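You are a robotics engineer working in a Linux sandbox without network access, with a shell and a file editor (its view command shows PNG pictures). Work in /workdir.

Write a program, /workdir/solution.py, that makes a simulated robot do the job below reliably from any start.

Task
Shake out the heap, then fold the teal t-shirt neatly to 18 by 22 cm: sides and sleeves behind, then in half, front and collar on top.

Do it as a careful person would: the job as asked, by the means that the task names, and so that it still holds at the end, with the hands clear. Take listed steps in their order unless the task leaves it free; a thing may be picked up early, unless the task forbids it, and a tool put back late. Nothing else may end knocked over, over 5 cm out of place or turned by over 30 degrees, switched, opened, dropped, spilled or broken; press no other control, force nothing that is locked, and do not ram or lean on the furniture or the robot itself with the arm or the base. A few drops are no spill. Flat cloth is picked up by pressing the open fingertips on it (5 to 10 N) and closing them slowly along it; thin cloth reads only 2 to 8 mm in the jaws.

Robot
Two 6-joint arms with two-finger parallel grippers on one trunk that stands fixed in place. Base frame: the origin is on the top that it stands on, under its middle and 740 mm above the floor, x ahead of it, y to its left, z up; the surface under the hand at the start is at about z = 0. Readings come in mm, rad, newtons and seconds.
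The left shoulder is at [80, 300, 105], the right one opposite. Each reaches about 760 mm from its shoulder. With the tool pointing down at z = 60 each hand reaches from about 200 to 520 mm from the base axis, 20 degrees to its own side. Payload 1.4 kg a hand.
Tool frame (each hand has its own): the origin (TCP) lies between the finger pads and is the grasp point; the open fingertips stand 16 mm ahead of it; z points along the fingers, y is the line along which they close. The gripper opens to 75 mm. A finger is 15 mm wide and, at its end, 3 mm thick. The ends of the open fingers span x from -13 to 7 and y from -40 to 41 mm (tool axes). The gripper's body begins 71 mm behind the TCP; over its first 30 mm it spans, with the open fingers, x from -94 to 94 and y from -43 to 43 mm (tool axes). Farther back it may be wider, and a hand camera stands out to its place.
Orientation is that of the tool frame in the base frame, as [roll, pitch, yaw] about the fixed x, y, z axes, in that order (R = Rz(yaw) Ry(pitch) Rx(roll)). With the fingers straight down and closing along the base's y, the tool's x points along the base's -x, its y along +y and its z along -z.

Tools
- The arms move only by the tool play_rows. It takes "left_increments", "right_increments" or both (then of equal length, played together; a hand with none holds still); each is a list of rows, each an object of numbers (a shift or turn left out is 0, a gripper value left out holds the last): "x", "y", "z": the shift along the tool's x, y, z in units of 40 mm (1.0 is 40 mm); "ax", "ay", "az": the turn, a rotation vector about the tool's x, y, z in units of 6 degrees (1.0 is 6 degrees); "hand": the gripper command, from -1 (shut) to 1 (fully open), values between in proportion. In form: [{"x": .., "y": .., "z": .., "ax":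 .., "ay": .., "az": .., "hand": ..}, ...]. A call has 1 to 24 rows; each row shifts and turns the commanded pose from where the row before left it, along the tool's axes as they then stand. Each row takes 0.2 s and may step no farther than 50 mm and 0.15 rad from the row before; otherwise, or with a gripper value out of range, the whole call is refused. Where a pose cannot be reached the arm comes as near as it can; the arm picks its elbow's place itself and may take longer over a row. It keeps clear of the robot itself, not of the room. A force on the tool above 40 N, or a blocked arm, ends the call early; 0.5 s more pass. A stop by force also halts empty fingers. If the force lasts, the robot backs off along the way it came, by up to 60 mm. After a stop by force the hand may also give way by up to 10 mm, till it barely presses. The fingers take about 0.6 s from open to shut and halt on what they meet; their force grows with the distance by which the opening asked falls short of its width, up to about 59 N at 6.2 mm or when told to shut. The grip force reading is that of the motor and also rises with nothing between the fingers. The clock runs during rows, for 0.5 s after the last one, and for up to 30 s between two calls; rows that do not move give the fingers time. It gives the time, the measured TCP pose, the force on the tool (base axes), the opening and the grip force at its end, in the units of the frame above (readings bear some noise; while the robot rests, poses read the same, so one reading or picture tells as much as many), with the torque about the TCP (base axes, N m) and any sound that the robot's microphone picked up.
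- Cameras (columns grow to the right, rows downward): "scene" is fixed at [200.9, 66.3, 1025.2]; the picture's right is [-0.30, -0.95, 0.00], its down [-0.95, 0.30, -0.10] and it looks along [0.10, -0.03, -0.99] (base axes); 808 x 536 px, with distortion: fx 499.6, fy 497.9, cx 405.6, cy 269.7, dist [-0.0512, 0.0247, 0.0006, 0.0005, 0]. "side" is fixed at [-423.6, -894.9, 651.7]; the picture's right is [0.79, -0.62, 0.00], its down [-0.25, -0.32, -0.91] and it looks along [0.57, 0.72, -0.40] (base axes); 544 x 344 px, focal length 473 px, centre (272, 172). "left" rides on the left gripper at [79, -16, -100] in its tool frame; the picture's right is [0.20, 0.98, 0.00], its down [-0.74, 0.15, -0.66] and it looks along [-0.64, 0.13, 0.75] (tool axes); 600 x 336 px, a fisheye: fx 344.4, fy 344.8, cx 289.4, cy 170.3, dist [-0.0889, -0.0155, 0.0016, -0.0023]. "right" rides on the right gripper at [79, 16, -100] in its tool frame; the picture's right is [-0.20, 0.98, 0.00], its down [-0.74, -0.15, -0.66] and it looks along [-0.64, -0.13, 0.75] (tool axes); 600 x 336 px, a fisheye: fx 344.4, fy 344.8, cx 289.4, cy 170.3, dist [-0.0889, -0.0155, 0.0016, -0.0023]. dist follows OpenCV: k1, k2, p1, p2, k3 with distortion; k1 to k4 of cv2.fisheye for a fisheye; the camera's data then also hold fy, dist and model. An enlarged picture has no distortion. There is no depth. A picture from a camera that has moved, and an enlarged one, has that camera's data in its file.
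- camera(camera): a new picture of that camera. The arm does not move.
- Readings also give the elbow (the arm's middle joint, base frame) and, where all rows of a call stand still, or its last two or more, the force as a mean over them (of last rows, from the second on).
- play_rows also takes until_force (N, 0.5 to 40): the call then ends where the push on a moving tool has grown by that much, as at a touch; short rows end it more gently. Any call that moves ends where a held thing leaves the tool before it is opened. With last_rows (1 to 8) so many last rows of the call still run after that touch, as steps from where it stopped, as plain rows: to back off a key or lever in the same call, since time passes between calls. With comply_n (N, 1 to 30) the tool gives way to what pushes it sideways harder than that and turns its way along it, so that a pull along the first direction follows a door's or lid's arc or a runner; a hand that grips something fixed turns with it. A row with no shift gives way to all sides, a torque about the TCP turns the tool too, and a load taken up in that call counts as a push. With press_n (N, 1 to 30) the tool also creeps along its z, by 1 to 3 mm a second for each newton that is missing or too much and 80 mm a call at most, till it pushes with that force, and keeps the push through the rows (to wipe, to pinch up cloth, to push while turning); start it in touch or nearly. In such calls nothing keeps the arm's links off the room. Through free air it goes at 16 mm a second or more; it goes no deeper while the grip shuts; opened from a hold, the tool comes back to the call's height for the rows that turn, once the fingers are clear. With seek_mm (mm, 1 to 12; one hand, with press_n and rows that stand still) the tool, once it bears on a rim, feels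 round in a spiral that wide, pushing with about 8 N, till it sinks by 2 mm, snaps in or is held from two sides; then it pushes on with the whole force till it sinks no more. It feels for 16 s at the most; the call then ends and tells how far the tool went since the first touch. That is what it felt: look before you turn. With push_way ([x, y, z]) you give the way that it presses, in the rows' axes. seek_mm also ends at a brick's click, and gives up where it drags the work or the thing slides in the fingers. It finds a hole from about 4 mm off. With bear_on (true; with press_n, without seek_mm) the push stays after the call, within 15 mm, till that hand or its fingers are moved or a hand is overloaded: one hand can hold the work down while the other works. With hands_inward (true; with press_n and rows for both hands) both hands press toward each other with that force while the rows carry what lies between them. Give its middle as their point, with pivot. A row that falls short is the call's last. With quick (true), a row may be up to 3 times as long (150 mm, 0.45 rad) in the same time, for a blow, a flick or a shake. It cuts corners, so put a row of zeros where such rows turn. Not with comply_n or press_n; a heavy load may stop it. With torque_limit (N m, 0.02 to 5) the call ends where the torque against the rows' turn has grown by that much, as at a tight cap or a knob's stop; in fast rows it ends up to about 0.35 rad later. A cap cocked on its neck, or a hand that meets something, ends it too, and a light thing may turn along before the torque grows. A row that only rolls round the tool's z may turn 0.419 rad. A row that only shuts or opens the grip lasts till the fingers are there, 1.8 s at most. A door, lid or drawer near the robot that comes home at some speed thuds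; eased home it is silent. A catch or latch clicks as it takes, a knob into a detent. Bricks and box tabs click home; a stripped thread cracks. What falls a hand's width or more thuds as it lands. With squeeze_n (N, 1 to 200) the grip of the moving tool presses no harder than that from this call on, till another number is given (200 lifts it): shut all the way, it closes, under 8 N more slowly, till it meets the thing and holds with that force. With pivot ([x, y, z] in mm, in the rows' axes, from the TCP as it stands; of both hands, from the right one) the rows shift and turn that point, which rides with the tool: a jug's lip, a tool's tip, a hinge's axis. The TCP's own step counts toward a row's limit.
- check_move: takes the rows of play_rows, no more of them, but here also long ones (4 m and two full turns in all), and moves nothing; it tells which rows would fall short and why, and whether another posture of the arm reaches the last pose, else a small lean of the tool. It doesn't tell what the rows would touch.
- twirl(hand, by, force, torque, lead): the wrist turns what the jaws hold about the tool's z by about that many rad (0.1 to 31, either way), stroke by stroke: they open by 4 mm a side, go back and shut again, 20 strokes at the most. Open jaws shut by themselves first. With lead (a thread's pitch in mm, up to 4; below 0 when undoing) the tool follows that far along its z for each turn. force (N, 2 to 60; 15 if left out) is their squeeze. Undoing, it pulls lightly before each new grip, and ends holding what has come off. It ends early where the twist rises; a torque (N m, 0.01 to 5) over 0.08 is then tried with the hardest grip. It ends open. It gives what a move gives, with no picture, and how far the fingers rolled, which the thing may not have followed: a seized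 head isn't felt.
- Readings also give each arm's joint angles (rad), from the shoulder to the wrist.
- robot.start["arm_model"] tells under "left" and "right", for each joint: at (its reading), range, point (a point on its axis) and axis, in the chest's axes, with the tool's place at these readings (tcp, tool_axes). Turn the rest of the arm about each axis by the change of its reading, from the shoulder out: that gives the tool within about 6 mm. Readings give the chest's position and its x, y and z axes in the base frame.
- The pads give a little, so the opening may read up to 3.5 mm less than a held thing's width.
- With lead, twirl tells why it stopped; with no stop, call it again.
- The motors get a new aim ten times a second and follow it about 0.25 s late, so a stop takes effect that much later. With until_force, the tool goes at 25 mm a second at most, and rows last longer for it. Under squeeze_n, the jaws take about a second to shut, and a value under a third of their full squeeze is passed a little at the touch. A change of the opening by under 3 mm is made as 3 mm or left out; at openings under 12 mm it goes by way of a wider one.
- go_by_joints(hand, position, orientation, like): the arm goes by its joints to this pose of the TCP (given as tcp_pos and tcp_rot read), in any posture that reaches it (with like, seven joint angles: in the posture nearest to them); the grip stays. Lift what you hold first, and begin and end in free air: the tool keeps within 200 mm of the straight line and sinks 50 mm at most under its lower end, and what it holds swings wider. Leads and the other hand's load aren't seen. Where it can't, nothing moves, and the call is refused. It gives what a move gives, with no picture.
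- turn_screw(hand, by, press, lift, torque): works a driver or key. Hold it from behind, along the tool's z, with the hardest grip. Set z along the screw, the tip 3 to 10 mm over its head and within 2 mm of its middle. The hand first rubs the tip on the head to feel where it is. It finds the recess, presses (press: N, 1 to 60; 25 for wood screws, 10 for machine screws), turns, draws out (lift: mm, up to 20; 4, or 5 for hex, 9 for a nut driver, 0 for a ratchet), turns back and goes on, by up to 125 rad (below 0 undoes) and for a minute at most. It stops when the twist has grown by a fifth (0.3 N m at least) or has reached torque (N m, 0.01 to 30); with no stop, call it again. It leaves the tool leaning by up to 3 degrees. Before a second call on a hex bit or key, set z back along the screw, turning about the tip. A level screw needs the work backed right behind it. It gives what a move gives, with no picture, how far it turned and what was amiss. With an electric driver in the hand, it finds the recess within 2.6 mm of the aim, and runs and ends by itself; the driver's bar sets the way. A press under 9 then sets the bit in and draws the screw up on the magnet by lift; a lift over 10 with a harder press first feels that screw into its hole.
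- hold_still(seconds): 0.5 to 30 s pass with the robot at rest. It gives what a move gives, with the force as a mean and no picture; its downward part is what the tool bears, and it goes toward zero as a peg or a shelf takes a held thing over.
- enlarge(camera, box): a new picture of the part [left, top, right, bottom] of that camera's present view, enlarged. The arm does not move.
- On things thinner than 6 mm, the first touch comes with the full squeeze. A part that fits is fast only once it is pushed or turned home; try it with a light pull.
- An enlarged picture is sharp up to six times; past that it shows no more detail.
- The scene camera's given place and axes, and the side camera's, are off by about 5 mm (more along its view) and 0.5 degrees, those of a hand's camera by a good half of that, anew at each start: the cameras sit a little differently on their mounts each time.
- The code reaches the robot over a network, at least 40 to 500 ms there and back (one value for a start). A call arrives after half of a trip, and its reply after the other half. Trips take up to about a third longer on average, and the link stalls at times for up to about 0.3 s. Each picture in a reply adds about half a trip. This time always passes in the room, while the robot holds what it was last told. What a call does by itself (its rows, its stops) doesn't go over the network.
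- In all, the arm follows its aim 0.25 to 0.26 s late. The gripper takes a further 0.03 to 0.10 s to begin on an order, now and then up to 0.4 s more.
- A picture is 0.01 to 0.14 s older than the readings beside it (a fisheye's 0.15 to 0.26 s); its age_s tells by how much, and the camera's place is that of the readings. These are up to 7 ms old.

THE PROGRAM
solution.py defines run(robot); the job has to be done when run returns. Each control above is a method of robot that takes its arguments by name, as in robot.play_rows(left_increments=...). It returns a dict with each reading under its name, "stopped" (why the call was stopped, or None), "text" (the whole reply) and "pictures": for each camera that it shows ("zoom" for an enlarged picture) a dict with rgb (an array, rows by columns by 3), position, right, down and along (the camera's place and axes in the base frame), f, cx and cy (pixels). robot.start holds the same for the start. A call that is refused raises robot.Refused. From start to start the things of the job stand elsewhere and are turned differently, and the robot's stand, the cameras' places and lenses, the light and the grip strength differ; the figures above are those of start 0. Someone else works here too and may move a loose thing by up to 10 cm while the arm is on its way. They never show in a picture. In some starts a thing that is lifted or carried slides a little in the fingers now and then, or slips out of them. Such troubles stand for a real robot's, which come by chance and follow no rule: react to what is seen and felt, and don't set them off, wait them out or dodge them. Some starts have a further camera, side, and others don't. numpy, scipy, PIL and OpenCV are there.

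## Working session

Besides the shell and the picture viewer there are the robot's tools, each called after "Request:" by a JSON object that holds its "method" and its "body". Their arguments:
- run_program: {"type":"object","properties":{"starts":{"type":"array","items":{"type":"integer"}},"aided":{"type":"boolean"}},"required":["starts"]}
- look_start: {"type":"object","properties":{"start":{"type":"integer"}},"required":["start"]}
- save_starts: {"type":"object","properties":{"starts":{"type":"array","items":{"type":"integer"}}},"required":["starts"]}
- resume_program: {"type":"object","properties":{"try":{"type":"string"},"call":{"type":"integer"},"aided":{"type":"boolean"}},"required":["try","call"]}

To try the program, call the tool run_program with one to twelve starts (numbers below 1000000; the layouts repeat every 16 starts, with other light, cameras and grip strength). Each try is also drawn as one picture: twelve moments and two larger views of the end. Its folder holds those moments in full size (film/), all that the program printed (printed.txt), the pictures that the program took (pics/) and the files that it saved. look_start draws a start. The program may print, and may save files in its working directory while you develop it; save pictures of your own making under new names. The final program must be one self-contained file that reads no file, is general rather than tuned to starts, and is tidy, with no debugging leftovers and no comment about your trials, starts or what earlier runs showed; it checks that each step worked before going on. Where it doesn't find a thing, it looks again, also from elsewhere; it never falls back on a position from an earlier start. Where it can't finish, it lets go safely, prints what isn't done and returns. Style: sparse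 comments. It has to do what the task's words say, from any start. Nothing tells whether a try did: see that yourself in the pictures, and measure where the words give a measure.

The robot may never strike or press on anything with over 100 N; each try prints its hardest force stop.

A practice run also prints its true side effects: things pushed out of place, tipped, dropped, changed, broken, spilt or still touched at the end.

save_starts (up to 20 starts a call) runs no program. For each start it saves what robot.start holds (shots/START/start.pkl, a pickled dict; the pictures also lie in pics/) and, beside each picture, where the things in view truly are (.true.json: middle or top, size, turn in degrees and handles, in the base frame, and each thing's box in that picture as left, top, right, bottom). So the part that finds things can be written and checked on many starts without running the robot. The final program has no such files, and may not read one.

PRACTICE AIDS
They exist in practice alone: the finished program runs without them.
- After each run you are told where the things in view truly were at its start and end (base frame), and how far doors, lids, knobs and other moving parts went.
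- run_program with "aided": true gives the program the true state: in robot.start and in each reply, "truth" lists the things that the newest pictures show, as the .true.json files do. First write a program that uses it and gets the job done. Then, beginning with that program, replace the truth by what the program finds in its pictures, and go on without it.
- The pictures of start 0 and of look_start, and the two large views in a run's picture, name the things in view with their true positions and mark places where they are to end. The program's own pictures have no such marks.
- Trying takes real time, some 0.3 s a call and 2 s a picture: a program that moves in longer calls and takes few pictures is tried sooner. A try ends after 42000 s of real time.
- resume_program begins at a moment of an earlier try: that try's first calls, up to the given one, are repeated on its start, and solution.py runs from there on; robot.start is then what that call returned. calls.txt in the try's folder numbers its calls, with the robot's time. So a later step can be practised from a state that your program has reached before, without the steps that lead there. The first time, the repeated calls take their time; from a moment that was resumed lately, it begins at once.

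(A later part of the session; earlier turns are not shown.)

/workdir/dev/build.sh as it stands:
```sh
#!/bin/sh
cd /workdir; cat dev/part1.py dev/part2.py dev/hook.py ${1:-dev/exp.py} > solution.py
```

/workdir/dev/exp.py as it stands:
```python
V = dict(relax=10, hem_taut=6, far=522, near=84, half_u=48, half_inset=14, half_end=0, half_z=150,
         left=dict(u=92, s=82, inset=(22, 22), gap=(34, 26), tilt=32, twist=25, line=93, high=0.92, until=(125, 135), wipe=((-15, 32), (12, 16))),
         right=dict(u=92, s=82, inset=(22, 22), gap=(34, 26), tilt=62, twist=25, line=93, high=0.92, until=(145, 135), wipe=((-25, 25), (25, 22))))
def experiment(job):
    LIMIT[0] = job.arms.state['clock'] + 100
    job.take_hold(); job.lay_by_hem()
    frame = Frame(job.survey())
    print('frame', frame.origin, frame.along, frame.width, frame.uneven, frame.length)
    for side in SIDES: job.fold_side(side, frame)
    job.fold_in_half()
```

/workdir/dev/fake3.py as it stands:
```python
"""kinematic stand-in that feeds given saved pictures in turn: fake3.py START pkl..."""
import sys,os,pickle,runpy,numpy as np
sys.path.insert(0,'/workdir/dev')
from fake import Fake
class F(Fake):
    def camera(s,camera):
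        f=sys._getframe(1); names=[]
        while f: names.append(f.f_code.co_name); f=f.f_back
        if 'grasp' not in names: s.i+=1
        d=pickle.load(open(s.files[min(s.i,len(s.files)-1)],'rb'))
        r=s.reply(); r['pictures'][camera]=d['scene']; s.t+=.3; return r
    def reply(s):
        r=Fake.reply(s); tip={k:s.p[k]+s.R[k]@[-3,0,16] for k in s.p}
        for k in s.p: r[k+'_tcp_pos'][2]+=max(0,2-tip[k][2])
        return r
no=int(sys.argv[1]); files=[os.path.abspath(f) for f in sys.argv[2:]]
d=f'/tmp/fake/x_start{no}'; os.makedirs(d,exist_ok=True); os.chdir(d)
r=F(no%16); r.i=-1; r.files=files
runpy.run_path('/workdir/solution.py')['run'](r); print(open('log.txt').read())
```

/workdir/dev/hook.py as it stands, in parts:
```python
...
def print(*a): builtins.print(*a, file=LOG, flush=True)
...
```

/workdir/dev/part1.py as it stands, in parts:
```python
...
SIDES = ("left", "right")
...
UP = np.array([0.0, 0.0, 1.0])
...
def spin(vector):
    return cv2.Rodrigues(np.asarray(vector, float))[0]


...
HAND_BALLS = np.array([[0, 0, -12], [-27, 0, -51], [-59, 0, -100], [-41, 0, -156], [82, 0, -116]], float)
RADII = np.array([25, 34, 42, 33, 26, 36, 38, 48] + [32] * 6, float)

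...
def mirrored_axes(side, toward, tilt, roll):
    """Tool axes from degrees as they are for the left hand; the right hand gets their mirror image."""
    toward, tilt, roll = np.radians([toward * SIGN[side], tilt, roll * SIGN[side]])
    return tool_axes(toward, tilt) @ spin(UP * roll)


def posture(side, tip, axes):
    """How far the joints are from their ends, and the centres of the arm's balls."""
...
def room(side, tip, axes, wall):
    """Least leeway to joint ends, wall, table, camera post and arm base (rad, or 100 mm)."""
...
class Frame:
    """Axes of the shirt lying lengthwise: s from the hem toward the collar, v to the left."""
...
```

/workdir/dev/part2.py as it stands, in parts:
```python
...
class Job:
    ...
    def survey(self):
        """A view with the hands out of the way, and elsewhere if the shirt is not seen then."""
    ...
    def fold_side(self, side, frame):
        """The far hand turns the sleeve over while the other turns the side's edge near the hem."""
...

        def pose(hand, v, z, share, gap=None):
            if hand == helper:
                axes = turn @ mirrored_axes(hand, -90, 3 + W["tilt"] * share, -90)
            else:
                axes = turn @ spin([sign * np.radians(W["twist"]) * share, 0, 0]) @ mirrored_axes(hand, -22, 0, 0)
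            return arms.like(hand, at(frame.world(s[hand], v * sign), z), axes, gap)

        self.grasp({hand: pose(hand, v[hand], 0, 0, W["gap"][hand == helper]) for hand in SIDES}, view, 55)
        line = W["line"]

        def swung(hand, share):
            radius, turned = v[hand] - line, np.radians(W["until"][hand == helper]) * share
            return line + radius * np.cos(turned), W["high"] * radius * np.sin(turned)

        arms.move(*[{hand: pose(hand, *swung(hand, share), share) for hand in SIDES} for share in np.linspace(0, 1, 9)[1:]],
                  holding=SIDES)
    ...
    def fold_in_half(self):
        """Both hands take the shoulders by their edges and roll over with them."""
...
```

View /tmp/m.png

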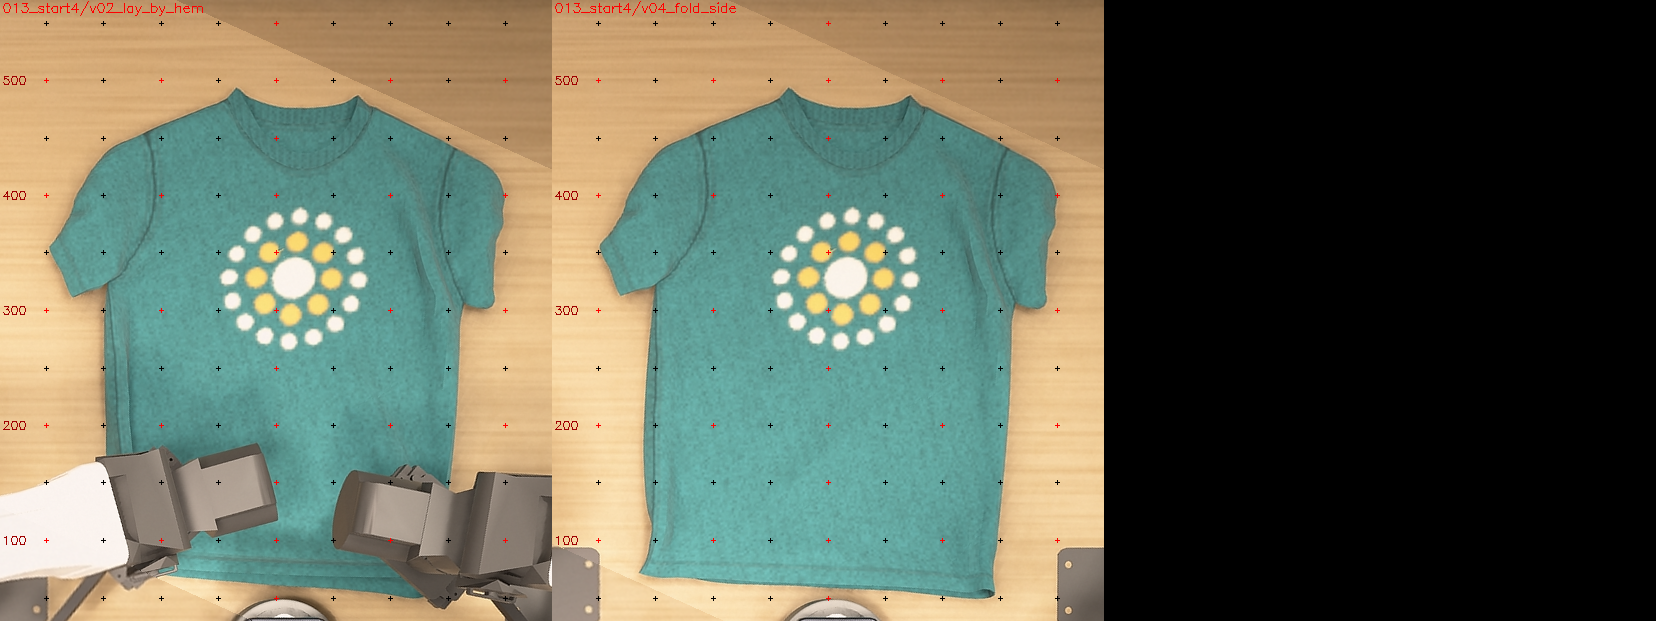

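```bash
cd /workdir; cat > /tmp/k.py <<'EOF'
exec(open('/workdir/dev/part1.py').read())
np.set_printoptions(precision=2,suppress=True,linewidth=200)
r=np.radians
def bt(a,b):
    d=np.linalg.norm(a[:,None]-b,axis=2)-RADII[:,None]-RADII; i=np.unravel_index(d.argmin(),d.shape); return f"{d.min():.0f}({i[0]},{i[1]})"
B=lambda side,tip,a: posture(side,np.array(tip,float),a)[1]
a=mirrored_axes('left',-26,0,0); h=spin(UP*r(-4))@mirrored_axes('right',-90,3,-90)
print('blocked at', bt(B('left',[397,163,60],a),B('right',[151,127,63],h)), bt(B('left',[404,153,43],a),B('right',[151,129,35],h)),'wanted',bt(B('left',[403,151,22],a),B('right',[154,136,22],h)))
for hx in (150,175):
 for ht in (4,12):
  for name,sl in (('h-22 t0',(-22,0,0)),('h-22 t20',(-22,20,0)),('h-22 t32',(-22,32,0)),('h-45 t25 r-30',(-45,25,-30)),('h-90 t15 r-80',(-90,15,-80)),('h-50 t0',(-50,0,0)),('h-70 t20',(-70,20,0))):
    a=mirrored_axes('left',*sl); h=mirrored_axes('right',-90,ht,-90)
    print(hx,ht,name.ljust(14),'room %.2f'%room('left',np.array([400,155,0.]),a,545),[bt(B('left',[400,155,z],a),B('right',[hx,140,z],h)) for z in (0,45)],
      'mid',bt(B('left',[400,95,60],a),B('right',[hx,95,40],mirrored_axes('right',-90,ht+15,-90))),'end',bt(B('left',[400,-15,30],a),B('right',[hx,12,16],mirrored_axes('right',-90,40,-90))))
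EOF
python3 /tmp/k.py | sed 's/np.float64//g'
```

```text
blocked at 19(11,5) 21(11,5) wanted 23(11,5)
150 4 h-22 t0        room 0.05 ['30(12,5)', '10(11,5)'] mid 48(7,5) end 71(4,5)
150 4 h-22 t20       room 0.63 ['39(4,2)', '39(4,2)'] mid 45(4,2) end 49(4,2)
150 4 h-22 t32       room 0.37 ['29(10,5)', '18(10,5)'] mid 41(4,2) end 43(4,2)
150 4 h-45 t25 r-30  room 0.57 ['44(4,2)', '44(4,2)'] mid 49(4,2) end 53(4,2)
150 4 h-90 t15 r-80  room -0.01 ['44(12,5)', '32(11,5)'] mid 67(4,5) end 76(4,2)
150 4 h-50 t0        room 0.18 ['31(12,5)', '11(11,5)'] mid 43(7,5) end 85(8,5)
150 4 h-70 t20       room 0.51 ['64(12,5)', '46(9,5)'] mid 74(9,5) end 111(3,5)
150 12 h-22 t0        room 0.05 ['47(11,5)', '29(11,5)'] mid 71(4,5) end 71(4,5)
150 12 h-22 t20       room 0.63 ['48(4,2)', '44(9,5)'] mid 54(4,2) end 49(4,2)
150 12 h-22 t32       room 0.37 ['33(10,5)', '24(10,5)'] mid 50(4,2) end 43(4,2)
150 12 h-45 t25 r-30  room 0.57 ['54(4,2)', '54(4,2)'] mid 59(4,2) end 53(4,2)
150 12 h-90 t15 r-80  room -0.01 ['64(12,5)', '52(11,5)'] mid 77(4,5) end 76(4,2)
150 12 h-50 t0        room 0.18 ['47(11,5)', '28(11,5)'] mid 66(8,5) end 85(8,5)
150 12 h-70 t20       room 0.51 ['69(9,5)', '51(9,5)'] mid 93(9,5) end 111(3,5)
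175 4 h-22 t0        room 0.05 ['38(4,2)', '27(8,5)'] mid 40(4,5) end 51(4,5)
175 4 h-22 t20       room 0.63 ['21(4,2)', '21(4,2)'] mid 28(4,2) end 33(4,2)
175 4 h-22 t32       room 0.37 ['10(6,5)', '10(10,5)'] mid 27(4,2) end 29(4,2)
175 4 h-45 t25 r-30  room 0.57 ['28(4,2)', '28(4,2)'] mid 33(4,2) end 38(4,2)
175 4 h-90 t15 r-80  room -0.01 ['40(4,2)', '40(4,2)'] mid 45(4,5) end 58(4,2)
175 4 h-50 t0        room 0.18 ['37(8,6)', '26(8,6)'] mid 39(8,5) end 68(9,5)
175 4 h-70 t20       room 0.51 ['54(9,6)', '38(9,5)'] mid 65(10,5) end 83(3,5)
175 12 h-22 t0        room 0.05 ['45(4,2)', '31(8,5)'] mid 49(4,5) end 51(4,5)
175 12 h-22 t20       room 0.63 ['32(4,2)', '32(4,2)'] mid 39(4,2) end 33(4,2)
175 12 h-22 t32       room 0.37 ['10(6,5)', '10(6,5)'] mid 37(4,2) end 29(4,2)
175 12 h-45 t25 r-30  room 0.57 ['38(4,2)', '38(4,2)'] mid 44(4,2) end 38(4,2)
175 12 h-90 t15 r-80  room -0.01 ['49(4,2)', '49(4,2)'] mid 57(4,5) end 58(4,2)
175 12 h-50 t0        room 0.18 ['55(8,5)', '27(8,5)'] mid 59(9,5) end 68(9,5)
175 12 h-70 t20       room 0.51 ['57(10,5)', '44(9,5)'] mid 79(10,5) end 83(3,5)
```

```bash
cd /workdir; python3 - <<'EOF'
p=open('dev/part1.py').read()
p=p.replace("[25, 34, 42, 33, 26, 36, 38, 48] + [32] * 6","[25, 34, 42, 33, 26, 36, 38, 48] + [36] * 3 + [48] * 3")
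open('dev/part1.py','w').write(p)
p=open('dev/part2.py').read()
p=p.replace("@ mirrored_axes(hand, -22, 0, 0)","@ mirrored_axes(hand, -52, 22, 0)").replace('-90, 3 + W["tilt"] * share','-90, 7 + W["tilt"] * share').replace("view, 55)","view, 50)")
open('dev/part2.py','w').write(p)
open('dev/exp.py','w').write('''V = dict(relax=10, hem_taut=6, far=522, near=84, half_u=48, half_inset=14, half_end=0, half_z=150,
         left=dict(u=92, s=85, inset=(24, 22), gap=(34, 26), tilt=28, twist=40, line=93, high=0.92, until=(125, 135), wipe=((-15, 32), (12, 16))),
         right=dict(u=92, s=90, inset=(24, 22), gap=(34, 26), tilt=58, twist=40, line=93, high=0.92, until=(145, 135), wipe=((-25, 25), (25, 22))))
def experiment(job):
    LIMIT[0] = job.arms.state['clock'] + 100
    frame = Frame(job.survey())
    print('frame', frame.origin, frame.along, frame.width, frame.uneven, frame.length)
    for side in SIDES: job.fold_side(side, frame)
    job.fold_in_half()
''')
EOF
sh dev/build.sh; F=runs/013_start4/v04*.pkl; S=/tmp/synth_strip.pkl; python3 dev/fake3.py 4 $F $F $F $F $F $S 2>&1 | cut -c1-150 | grep -v ' area ' | grep -E '\?|FAKE|Error|Trace|folded|fold_side|frame|pinch'; sed -n 36,42p runs/013_start4/calls.txt; head -3 runs/013_start4/calls.txt
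```

```text
frame [63.9   9.71] [ 1.   -0.07] 309.83802119612807 10.838021196128068 421.68954516453016
    pinch left [403.38 148.66] closing 34 fingers [ 0.21 -0.31 -0.93]
    pinch right [157.38 136.52] closing 86 fingers [ 0.01  0.12 -0.99]
    ? arms apart (-10, 'row', 7, 'balls', 8, 5)
#9 [9.7|0] fold_side l [396  42  51] e[0 0 0] F[0 0 0] o4 f0 | r [153  69  26] e[0 0 0] F[0 0 0] o4 f0
    ? arms apart (-20, 'row', 3, 'balls', 8, 5)
#12 [15.0|0] fold_side l [290 410 165] e[0 0 0] F[0 0 0] o75.0 f0 | r [ 290 -410  165] e[0 0 0] F[0 0 0] o75.0 f0
    pinch left [ 145.1  -127.83] closing 86 fingers [-0.01 -0.12 -0.99]
    pinch right [ 382.45 -171.37] closing 138 fingers [ 0.25  0.28 -0.93]
#19 [23.1|0] fold_side l [149 -61  25] e[0 0 0] F[0 0 0] o4 f0 | r [390 -50  35] e[0 0 0] F[0 0 0] o4 f0
    ? arms apart (-9, 'row', 10, 'balls', 5, 10)
#22 [28.2|1] fold_side l [290 410 165] e[0 0 0] F[0 0 0] o75.0 f0 | r [ 290 -410  165] e[0 0 0] F[0 0 0] o75.0 f0
    pinch left [461.  76.] closing 91 fingers [ 0.46 -0.26 -0.85]
    pinch right [461. -76.] closing 89 fingers [ 0.46  0.26 -0.85]
folded ((292.0000305175781, -7.62939453125e-06), (179.99996948242188, 439.99993896484375), 90.0) 78140 0
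36 68.1 s camera
37 68.3 s enlarge
38 72.0 s play_rows
39 72.1 s camera
40 72.2 s camera
41 72.4 s enlarge
42 75.0 s play_rows
1 1.7 s play_rows
2 1.8 s camera
3 4.3 s play_rows
```

```bash
cd /workdir; F=runs/013_start4/v04*.pkl; S=/tmp/synth_strip.pkl; for t in 18 10 0; do sed -i -E "s/twist=[0-9]+/twist=$t/g" dev/exp.py; sh dev/build.sh; echo twist $t; python3 dev/fake3.py 4 $F $F $F $F $F $S 2>&1 | cut -c1-150 | grep -E '\?|FAKE|Error|Trace'; done
```

```text
twist 18
twist 10
twist 0
```

```bash
cd /workdir; ls; ls runs | tail -20; cat dev/part1.py
```

```text
dev
pics
runs
shots
solution.py
start0
007_start2
007_start4
007_start6
007_start9
008_start0
008_start3
008_start4
008_start5
009_start0
009_start1
009_start14
009_start2
009_start4
009_start5
009_start6
009_start9
010_start1
011_start4
012_start4
013_start4
"""Shake out a heaped t-shirt and fold it to 18 by 22 cm, front and collar on top.

Lengths are in mm in the base frame. Poses are those of the fingertips.
"""
import re
from collections import namedtuple

import cv2
import numpy as np
from scipy.spatial.transform import Rotation

FOLDED_WIDTH, FOLDED_LENGTH = 180.0, 220.0

SIDES = ("left", "right")
SIGN = {"left": 1.0, "right": -1.0}
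OTHER = {"left": "right", "right": "left"}
UP = np.array([0.0, 0.0, 1.0])

Pose = namedtuple("Pose", "tip axes gap", defaults=[None])


class Setback(Exception):
    """A step did not work out; the job goes on from what is then seen and felt."""


def unit(vector):
    return np.asarray(vector, float) / max(np.linalg.norm(vector), 1e-9)


def angle(vector):
    return np.arctan2(vector[1], vector[0])


def heading(turn):
    return np.array([np.cos(turn), np.sin(turn)])


def spin(vector):
    return cv2.Rodrigues(np.asarray(vector, float))[0]


def turn_between(axes, other):
    return Rotation.from_matrix(axes.T @ other).as_rotvec()


def at(xy, z):
    return np.array([xy[0], xy[1], z], float)


# ---------------------------------------------------------------- arm geometry

UPPER_ARM, FOREARM, WRIST, ELBOW_BEND = 264.0, 252.3, 74.0, 0.2403
TCP_TO_TIP = np.array([-3.0, 0.0, 16.0])
TIP_TO_WRIST = np.array([-41.0, 0.0, -182.3])
# Balls round fingertips, fingers, rail, motor and camera, then wrist motor, wrist, elbow and links.
HAND_BALLS = np.array([[0, 0, -12], [-27, 0, -51], [-59, 0, -100], [-41, 0, -156], [82, 0, -116]], float)
RADII = np.array([25, 34, 42, 33, 26, 36, 38, 48] + [36] * 3 + [48] * 3, float)


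def shoulder(side):
    return np.array([60.0, 300.0 * SIGN[side], 105.0])


def azimuth(side, point):
    return angle(np.asarray(point)[:2] - shoulder(side)[:2])


def tool_axes(toward, tilt):
    """Fingers tilted from straight down toward a heading; they close level, across it."""
    return spin(UP * toward) @ spin([0.0, np.pi - tilt, 0.0])


def mirrored_axes(side, toward, tilt, roll):
    """Tool axes from degrees as they are for the left hand; the right hand gets their mirror image."""
    toward, tilt, roll = np.radians([toward * SIGN[side], tilt, roll * SIGN[side]])
    return tool_axes(toward, tilt) @ spin(UP * roll)


def posture(side, tip, axes):
    """How far the joints are from their ends, and the centres of the arm's balls."""
    wrist, root, fingers = tip + axes @ TIP_TO_WRIST, shoulder(side), axes[:, 2]
    q1 = azimuth(side, wrist)
    out, across = at(heading(q1), 0), at(heading(q1 + np.pi / 2), 0)
    pitch = (np.arctan2(fingers @ out, fingers[2]) + 0.4 * np.pi) % (2 * np.pi) - 0.4 * np.pi
    link = out * np.sin(pitch) + UP * np.cos(pitch)
    inner = out * np.cos(pitch) - UP * np.sin(pitch)
    joint = wrist - WRIST * link
    ahead, above = (joint - root) @ out - 20, joint[2] - root[2]
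    reach = np.hypot(ahead, above)
    bend = np.arccos(np.clip((reach**2 - UPPER_ARM**2 - FOREARM**2) / (2 * UPPER_ARM * FOREARM), -1, 1))
    q2 = np.arctan2(ahead, above) - np.arctan2(FOREARM * np.sin(bend), UPPER_ARM + FOREARM * np.cos(bend))
    q3 = bend + ELBOW_BEND
    q5 = np.arcsin(np.clip(fingers @ across, -1, 1))
    q6 = np.arctan2(axes[:, 0] @ np.cross(fingers, inner), axes[:, 0] @ inner)
    slack = min((UPPER_ARM + FOREARM - reach) / 150, q2 + 1.536, 2.059 - q2, 3.054 - q3,
                1.536 - abs(pitch - q2 - q3), 1.536 - abs(q5), 2.059 - abs(q6), 2.0 - abs(q1),
                ((wrist - root) @ out - 25) / 150)
    elbow = root + 20 * out + UPPER_ARM * (out * np.sin(q2) + UP * np.cos(q2))
    links = [elbow + np.outer([0.25, 0.5, 0.75], end - elbow) for end in (joint, root + 20 * out)]
    return slack, np.vstack([HAND_BALLS @ axes.T + tip, wrist - 72 * inner, joint, elbow, *links]), q6


def room(side, tip, axes, wall):
    """Least leeway to joint ends, wall, table, camera post and arm base (rad, or 100 mm)."""
    slack, balls, _ = posture(side, tip, axes)
    low = (balls[:, 2] < 170) & (np.arange(len(balls)) < 8)
    gaps = [wall - (balls[1:, 0] + RADII[1:]).max(), wall - tip[0] - 8,
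            (balls[2:, 2] - RADII[2:]).min() + 8,
            (np.hypot(*balls[:, :2].T) - RADII)[low].min(initial=999) - 50,
            (np.hypot(*(balls - shoulder(side))[:, :2].T) - RADII)[low].min(initial=999) - 65,
            np.hypot(*(tip - shoulder(side))[:2]) - 125]
    return min(slack, min(gaps) / 100)


def between(balls, others):
    return (np.linalg.norm(balls[:, None] - others, axis=2) - RADII[:, None] - RADII).min()


def leant(side, tip, axes, wall, need):
    """The axes, leant in the arm's plane as little as gives the leeway needed."""
    hinge = at(heading(azimuth(side, tip) - np.pi / 2), 0)
    best, most = axes, -np.inf
    for lean in sorted(np.arange(-0.8, 2.2, 0.04), key=abs):
        tried = spin(hinge * lean) @ axes
        leeway = room(side, tip, tried, wall)
        if leeway >= need:
            return tried
        if leeway > most + 0.004:
            best, most = tried, leeway
    return best


def pinch_axes(side, xy, closing, wall, neighbour=None, play=0.5):
    """Best axes for a pinch that closes along about this heading, or None if out of reach.

    neighbour maps this arm's balls to those of the other arm.
    """
    tip, best, least = at(xy, 0), None, np.inf
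    for off in np.linspace(-play, play, 5):
        for toward in (closing + off - np.pi / 2, closing + off + np.pi / 2):
            for tilt in np.radians([0, 7, 14, 21, 28, 34, -7, -14, -21, -28]):
                axes = tool_axes(toward, tilt)
                _, balls, roll = posture(side, tip, axes)
                cost = abs(tilt) + 0.15 * abs(roll) + 1.5 * abs(off)
                if cost > least:
                    continue
                leeway = min(room(side, tip, axes, wall), posture(side, tip + 40 * UP, axes)[0])
                if neighbour:
                    leeway = min(leeway, between(balls, neighbour(balls)) / 200)
                cost += 20 * max(0.0, 0.12 - leeway)
                if leeway > 0.02 and cost < least:
                    best, least = axes, cost
    return best


# ---------------------------------------------------------------- moving

class Arms:
    """Plays way points as rows and keeps track of the commanded poses."""

    def __init__(self, robot, wall):
        self.robot, self.state, self.wall = robot, robot.start, wall
        self.aim = {side: self.pose(side) for side in SIDES}

    def pose(self, side):
        axes = Rotation.from_euler("xyz", self.state[side + "_tcp_rot"]).as_matrix()
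        return Pose(np.array(self.state[side + "_tcp_pos"]) + axes @ TCP_TO_TIP, axes)

    def tip(self, side):
        return self.pose(side).tip

    def lag(self, side):
        return self.aim[side].tip - self.tip(side)

    def balls(self, side):
        return posture(side, *self.pose(side)[:2])[1]

    def holds(self, side):
        return 0.8 < self.state[side + "_opening"] < 20

    def free(self, side, tip, gap=None, roll=0.0):
        """A pose with the fingers in the arm's plane, as steep as it can hold them there."""
        tip = np.array(tip, float)
        return Pose(tip, leant(side, tip, tool_axes(azimuth(side, tip) - roll * SIGN[side], 0), self.wall, 0.1), gap)

    def like(self, side, tip, axes=None, gap=None):
        """A pose with the given or present axes, leant only if the place calls for it."""
        tip = np.array(tip, float)
        return Pose(tip, leant(side, tip, self.aim[side].axes if axes is None else axes, self.wall, 0.02), gap)

    def parked(self, side, gap=None):
        return self.free(side, [290, 410 * SIGN[side], 165], gap)

    def pair(self, x, half_span, z, roll=0.0, **pace):
        return {**{side: self.free(side, [x, half_span * SIGN[side], z], roll=roll) for side in SIDES}, **pace}

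    def path(self, steps):
        """Poses row by row. A step holds a pose per side, and "rows" or "pace" in mm a row."""
        sides = [side for side in SIDES if any(side in step for step in steps)]
        poses = {side: [self.aim[side]] for side in sides}
        for step in steps:
            legs, rows = {}, 1
            for side in sides:
                start = poses[side][-1]._replace(gap=None)
                end = step.get(side, start)
                # Turns are taken relative to the arm's plane, so the wrist never goes the long way round.
                first, last = (spin(-UP * azimuth(side, pose.tip)) @ pose.axes for pose in (start, end))
                legs[side] = start, end, first, turn_between(first, last)
                turn = max(np.linalg.norm(legs[side][3]), np.linalg.norm(turn_between(start.axes, end.axes)))
                rows = max(rows, np.linalg.norm(end.tip - start.tip) / step.get("pace", 70), turn / 0.24)
            rows = step.get("rows") or int(np.ceil(rows))
            for side, (start, end, first, turn) in legs.items():
                for share in np.arange(1, rows) / rows:
                    tip = start.tip + (end.tip - start.tip) * share
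                    axes = spin(UP * azimuth(side, tip)) @ first @ spin(turn * share)
                    poses[side].append(self.like(side, tip, axes, end.gap) if side in step else start)
                poses[side].append(end)
        return {side: row_poses[1:] for side, row_poses in poses.items()}

    def row(self, side, pose):
        tip, axes, _ = self.aim[side]
        turn = turn_between(axes, pose.axes)
        turn *= min(1, 0.44 / (np.linalg.norm(turn) + 1e-9))
        turned = axes @ spin(turn)
        tcp = tip - axes @ TCP_TO_TIP
        shift = axes.T @ (pose.tip - turned @ TCP_TO_TIP - tcp)
        shift *= min(1, 148 / (np.linalg.norm(shift) + 1e-9))
        self.aim[side] = Pose(tcp + axes @ shift + turned @ TCP_TO_TIP, turned)
        row = dict(zip(("x", "y", "z", "ax", "ay", "az"), np.r_[shift / 40, np.degrees(turn) / 6].tolist()))
        if pose.gap is not None:
            row["hand"] = pose.gap / 37.5 - 1
        return row, np.linalg.norm(shift) > 49.5 or np.linalg.norm(turn) > 0.148

    def move(self, *steps, holding=()):
        """Go through the steps; raises Setback if stopped, short of the end, or empty-handed."""
        path = self.path(steps)
        for first in range(0, len(next(iter(path.values()))), 24):
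            rows = {side: [self.row(side, pose) for pose in poses[first:first + 24]] for side, poses in path.items()}
            self.state = self.robot.play_rows(
                quick=any(long for part in rows.values() for _, long in part),
                **{side + "_increments": [row for row, _ in part] for side, part in rows.items()})
            short = re.search(r"(left|right) hand out of reach\D*(\d+)", self.state["text"])
            if self.state["stopped"] or short:
                for side, poses in path.items():
                    played = short and side != short[1] and not self.state["stopped"]
                    self.aim[side] = poses[first + int(short[2]) - 1]._replace(gap=None) if played else self.pose(side)
                if any(np.linalg.norm(self.aim[side].tip - poses[-1].tip) > 25 for side, poses in path.items()) or not short:
                    raise Setback(f"a move ended early: {self.state['stopped'] or short[0]}")
        for side in holding:
            if not self.holds(side):
                raise Setback(f"the {side} hand holds no cloth")


# ---------------------------------------------------------------- seeing

CORNER = np.array([-40.0, -520.0])  # place of the top view's first pixel; a pixel is 1 mm
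VIEW_SHAPE = (700, 1040)
CLOTH_HEIGHT = 5.0


def disc(radius):
    return cv2.getStructuringElement(cv2.MORPH_ELLIPSE, (2 * radius + 1, 2 * radius + 1))


def project(picture, points):
    rays = (points - picture["position"]) @ np.array([picture["right"], picture["down"], picture["along"]]).T
    x, y = rays[..., 0] / rays[..., 2], rays[..., 1] / rays[..., 2]
    k1, k2, p1, p2, k3 = picture.get("dist", np.zeros(5))
    r2 = x * x + y * y
    gain = 1 + r2 * (k1 + r2 * (k2 + r2 * k3))
    x, y = x * gain + 2 * p1 * x * y + p2 * (r2 + 2 * x * x), y * gain + p1 * (r2 + 2 * y * y) + 2 * p2 * x * y
    return np.dstack([picture["cx"] + picture["f"] * x,
                      picture["cy"] + picture.get("fy", picture["f"]) * y]).astype(np.float32)


class Overhead:
    """Turns the scene camera's pictures into top views, set right by the arms' base plates."""

    def __init__(self, picture):
        self.eye = np.array(picture["position"])
        self.set_up(picture, 0, 1)
        grey = self.top_view(picture).mean(axis=2, dtype=np.float32)
        plates = [found for found in (self.find_plate(grey, SIGN[side]) for side in SIDES) if found]
        if plates:
            (true, seen), (true_2, seen_2) = plates[0], plates[-1]
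            scale = (seen - seen_2) / (true - true_2) if len(plates) == 2 else 1
            self.set_up(picture, seen - true * scale, scale)
        self.table_edge = self.find_edge(self.top_view(picture))

    def set_up(self, picture, shift, scale):
        x, y = np.indices(VIEW_SHAPE) + CORNER[:, None, None]
        seen = (x + 1j * y) * scale + shift
        self.lookup = project(picture, np.dstack([seen.real, seen.imag, np.full(VIEW_SHAPE, CLOTH_HEIGHT)]))
        self.covered = ((self.lookup > 1) & (self.lookup < np.array(picture["rgb"].shape[1::-1]) - 2)).all(axis=2)

    def top_view(self, picture):
        return cv2.remap(picture["rgb"], self.lookup, None, cv2.INTER_CUBIC, borderMode=cv2.BORDER_REPLICATE)

    def find_plate(self, grey, sign, reach=28):
        """True and seen place of a base plate's inner end, as complex numbers."""
        x, y = np.mgrid[15:106, 188:237]
        plate = (abs(x - 60) <= 34) & (y >= 200) & (np.hypot(abs(x - 60) - 20, y - 210) > 3)
        pattern = cv2.GaussianBlur(np.float32(~plate), (0, 0), 1.2)[:, ::int(sign)]
        row, column = int(15 - CORNER[0]) - reach, int(min(188 * sign, 236 * sign) - CORNER[1]) - reach
        window = np.s_[row:row + 91 + 2 * reach, column:column + 49 + 2 * reach]
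        match = cv2.matchTemplate(grey[window], np.ascontiguousarray(pattern), cv2.TM_CCOEFF_NORMED)
        down, across = np.unravel_index(match.argmax(), match.shape)
        if match.max() < 0.8 or self.covered[window][down:down + 91, across:across + 49].mean() < 0.85:
            return None
        true = complex(60, 205 * sign)
        return true, true + complex(down - reach, across - reach)

    def find_edge(self, top):
        """The table's far edge: the nearest sharp line of change that runs right across."""
        strip = np.s_[:, int(-170 - CORNER[1]):int(170 - CORNER[1])]
        shade = np.log(cv2.GaussianBlur(top, (0, 0), 1.0)[strip] + 20.0)
        change = np.linalg.norm(np.median(shade[6:] - shade[:-6], axis=1), axis=1)
        x = np.arange(len(change)) + 3 + CORNER[0]
        ends = (x > 330) & ((change > 0.2) | (self.covered[strip][3:-3].mean(axis=1) < 0.6))
        return x[ends].min(initial=620) + 3


class View:
    """The shirt's silhouette in a top view, and what the arms hide."""

    def __init__(self, overhead, picture, arms):
        self.top = overhead.top_view(picture)
        red, green, _ = cv2.split(cv2.GaussianBlur(np.float32(self.top), (0, 0), 1.0))
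        teal = np.uint8(((green - red) / (green + red + 20) > 0.13) & overhead.covered)
        outlines = cv2.findContours(cv2.morphologyEx(teal, cv2.MORPH_OPEN, disc(2)),
                                    cv2.RETR_EXTERNAL, cv2.CHAIN_APPROX_NONE)[0]
        outlines = sorted((line for line in outlines if cv2.contourArea(line) > 1500), key=cv2.contourArea)
        self.cloth = cv2.drawContours(np.zeros_like(teal), outlines, -1, 1, cv2.FILLED)
        self.points = np.argwhere(self.cloth) + CORNER
        self.outline = np.vstack([np.zeros((0, 2))] + [line[:, 0, ::-1] for line in outlines]) + CORNER
        self.print_area = int((cv2.erode(self.cloth, disc(6)) > teal).sum())

        hidden = np.uint8(~overhead.covered)
        for side in SIDES:
            balls = np.vstack([arms.balls(side)[:8], shoulder(side)])
            gain = (overhead.eye[2] - CLOTH_HEIGHT) / (overhead.eye[2] - balls[:, 2])
            pixels = (overhead.eye[:2] + (balls - overhead.eye)[:, :2] * gain[:, None] - CORNER)[:, ::-1]
            for a, b, radius in ((0, 1, 22), (1, 2, 45), (2, 3, 40), (4, 4, 28), (3, 5, 38), (3, 6, 38),
                                 (6, 7, 40), (7, 7, 55), (7, 8, 42)):
                cv2.line(hidden, *(tuple(map(int, pixels[end])) for end in (a, b)), 1, int(2 * radius * gain[b]))
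        self.hidden = hidden > self.cloth

    @staticmethod
    def sample(image, points):
        index = np.clip(np.round(points - CORNER).astype(int), 0, np.array(VIEW_SHAPE) - 1)
        return image[index[..., 0], index[..., 1]]

    def inward(self, place):
        return unit(self.points[np.hypot(*(self.points - place).T) < 45].mean(axis=0) - place)

    def corners(self, merit, depth):
        """Pinch places and closing headings at the outline's points of most merit, best first."""
        merit = merit - 1000 * self.sample(cv2.dilate(np.uint8(self.hidden), disc(4)), self.outline).astype(float)
        for _ in range(6):
            place = self.outline[merit.argmax()]
            inward = self.inward(place)
            yield place + depth * inward, angle(inward) + np.pi / 2
            merit = np.where(np.hypot(*(self.outline - place).T) < 70, -np.inf, merit)

    def sharpness(self, scale=15):
        return 0.5 - self.sample(cv2.GaussianBlur(np.float32(self.cloth), (0, 0), scale), self.outline)

    def lobes(self, shun=None):
        """Parts that stick out of the heap and are wide enough to pinch by themselves."""
        bulk = cv2.morphologyEx(self.cloth, cv2.MORPH_OPEN, disc(48))
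        wide = cv2.dilate(cv2.morphologyEx(self.cloth, cv2.MORPH_OPEN, disc(14)), disc(2))
        if bulk.any():
            merit = self.sample(cv2.distanceTransform(1 - bulk, cv2.DIST_L2, 5), self.outline)
        else:
            merit = np.hypot(*(self.outline - self.points.mean(axis=0)).T)
        merit = (merit + 150 * self.sharpness()) * self.sample(wide, self.outline)
        if shun is not None:
            merit = merit - 500 * (np.hypot(*(self.outline - shun[:2]).T) < 100)
        return self.corners(merit, 15)

    def tail(self, hand):
        merit = np.hypot(*(self.outline - hand[:2]).T) + 150 * self.sharpness()
        return next(self.corners(merit, 18))

    def hanging_corners(self, hand, other):
        """Corners of the cloth that trails from two hands, those on the first hand's side favoured."""
        along = unit(hand[:2] - other[:2])
        offset = self.outline - (hand[:2] + other[:2]) / 2
        depth = abs(offset @ [along[1], -along[0]])
        merit = depth + 0.35 * offset @ along + 600 * self.sharpness(18)
        return self.corners(merit - 300 * (depth < 0.55 * depth.max()), 23)

    def square_end(self):
        """Left and right corner of a hem-like square end that faces the robot, and how well it fits."""
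        signs = np.where(self.cloth, 1.0, -1.0) * ~self.hidden
        signs = np.pad(np.float32(signs[::4, ::4]), 50)
        x, y = 4.0 * np.mgrid[-50:51, -50:51]
        best = (-1.0, None)
        for turn in np.radians(np.arange(-40, 41, 2.5)):
            ahead, across = heading(turn), heading(turn + np.pi / 2)
            deep, wide = x * ahead[0] + y * ahead[1], abs(x * across[0] + y * across[1])
            for half in (135, 143, 151, 159):
                inside = np.minimum(deep, half - wide)
                pattern = np.float32(np.sign(inside) * (abs(abs(inside) - 12) < 8) * (deep < 110))
                match = cv2.matchTemplate(signs, pattern / abs(pattern).sum(), cv2.TM_CCORR)
                if match.max() > best[0]:
                    middle = 4 * np.array(np.unravel_index(match.argmax(), match.shape)) + CORNER
                    best = match.max(), {side: middle + SIGN[side] * half * across for side in SIDES}
        return best[1], best[0]

    def extreme(self, near, radius, way):
        """The outline's point farthest along a way within a circle, or the circle's centre."""
        points = self.outline[np.hypot(*(self.outline - near).T) < radius]
        if not len(points):
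            return near
        return points[points @ way > (points @ way).max() - 1.5].mean(axis=0)

    def differs(self, earlier):
        return cv2.erode(np.uint8((self.cloth > earlier.cloth) & ~earlier.hidden), disc(5)).sum() > 400


class Frame:
    """Axes of the shirt lying lengthwise: s from the hem toward the collar, v to the left."""

    def __init__(self, view):
        near, far = view.points[:, 0].min(), view.points[:, 0].max()
        if far - near < 300:
            raise Setback("the shirt does not lie lengthwise")
        x = near + np.arange(30, 200)
        rows = view.cloth[(x - CORNER[0]).astype(int)]
        left, right = VIEW_SHAPE[1] - rows[:, ::-1].argmax(axis=1) + CORNER[1], rows.argmax(axis=1) + CORNER[1]
        waist = np.array([x.mean(), np.median(left + right - 1) / 2])
        neck = np.mean([view.extreme(np.array([far, waist[1] + 70 * sign]), 60, unit([1, 0.2 * sign]))
                        for sign in SIGN.values()], axis=0)
        self.along = unit(neck - waist)
        self.across, self.origin = heading(angle(self.along) + np.pi / 2), waist
        s, v = self.local(view.points).T
        hem, collar = np.percentile(s[abs(v) < 70], [0.5, 99.9])
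        self.origin, self.length = self.world(hem, 0), collar - hem
        self.width = np.median(left - right) * self.along[0]
        self.uneven = np.percentile(abs(left - right - self.width), 85)

    def local(self, points):
        return (points - self.origin) @ np.array([self.along, self.across]).T

    def world(self, s, v):
        return self.origin + s * self.along + v * self.across

    def reach(self, view, side, first, last):
        """The outline's point farthest to one side between two stations, as (s, distance)."""
        s, v = self.local(view.outline).T
        out = np.where((s >= first) & (s <= last), v * SIGN[side], -np.inf)
        if not np.isfinite(out.max()):
            raise Setback("the shirt is not where it lay")
        return s[out > out.max() - 3].mean(), out.max()
```

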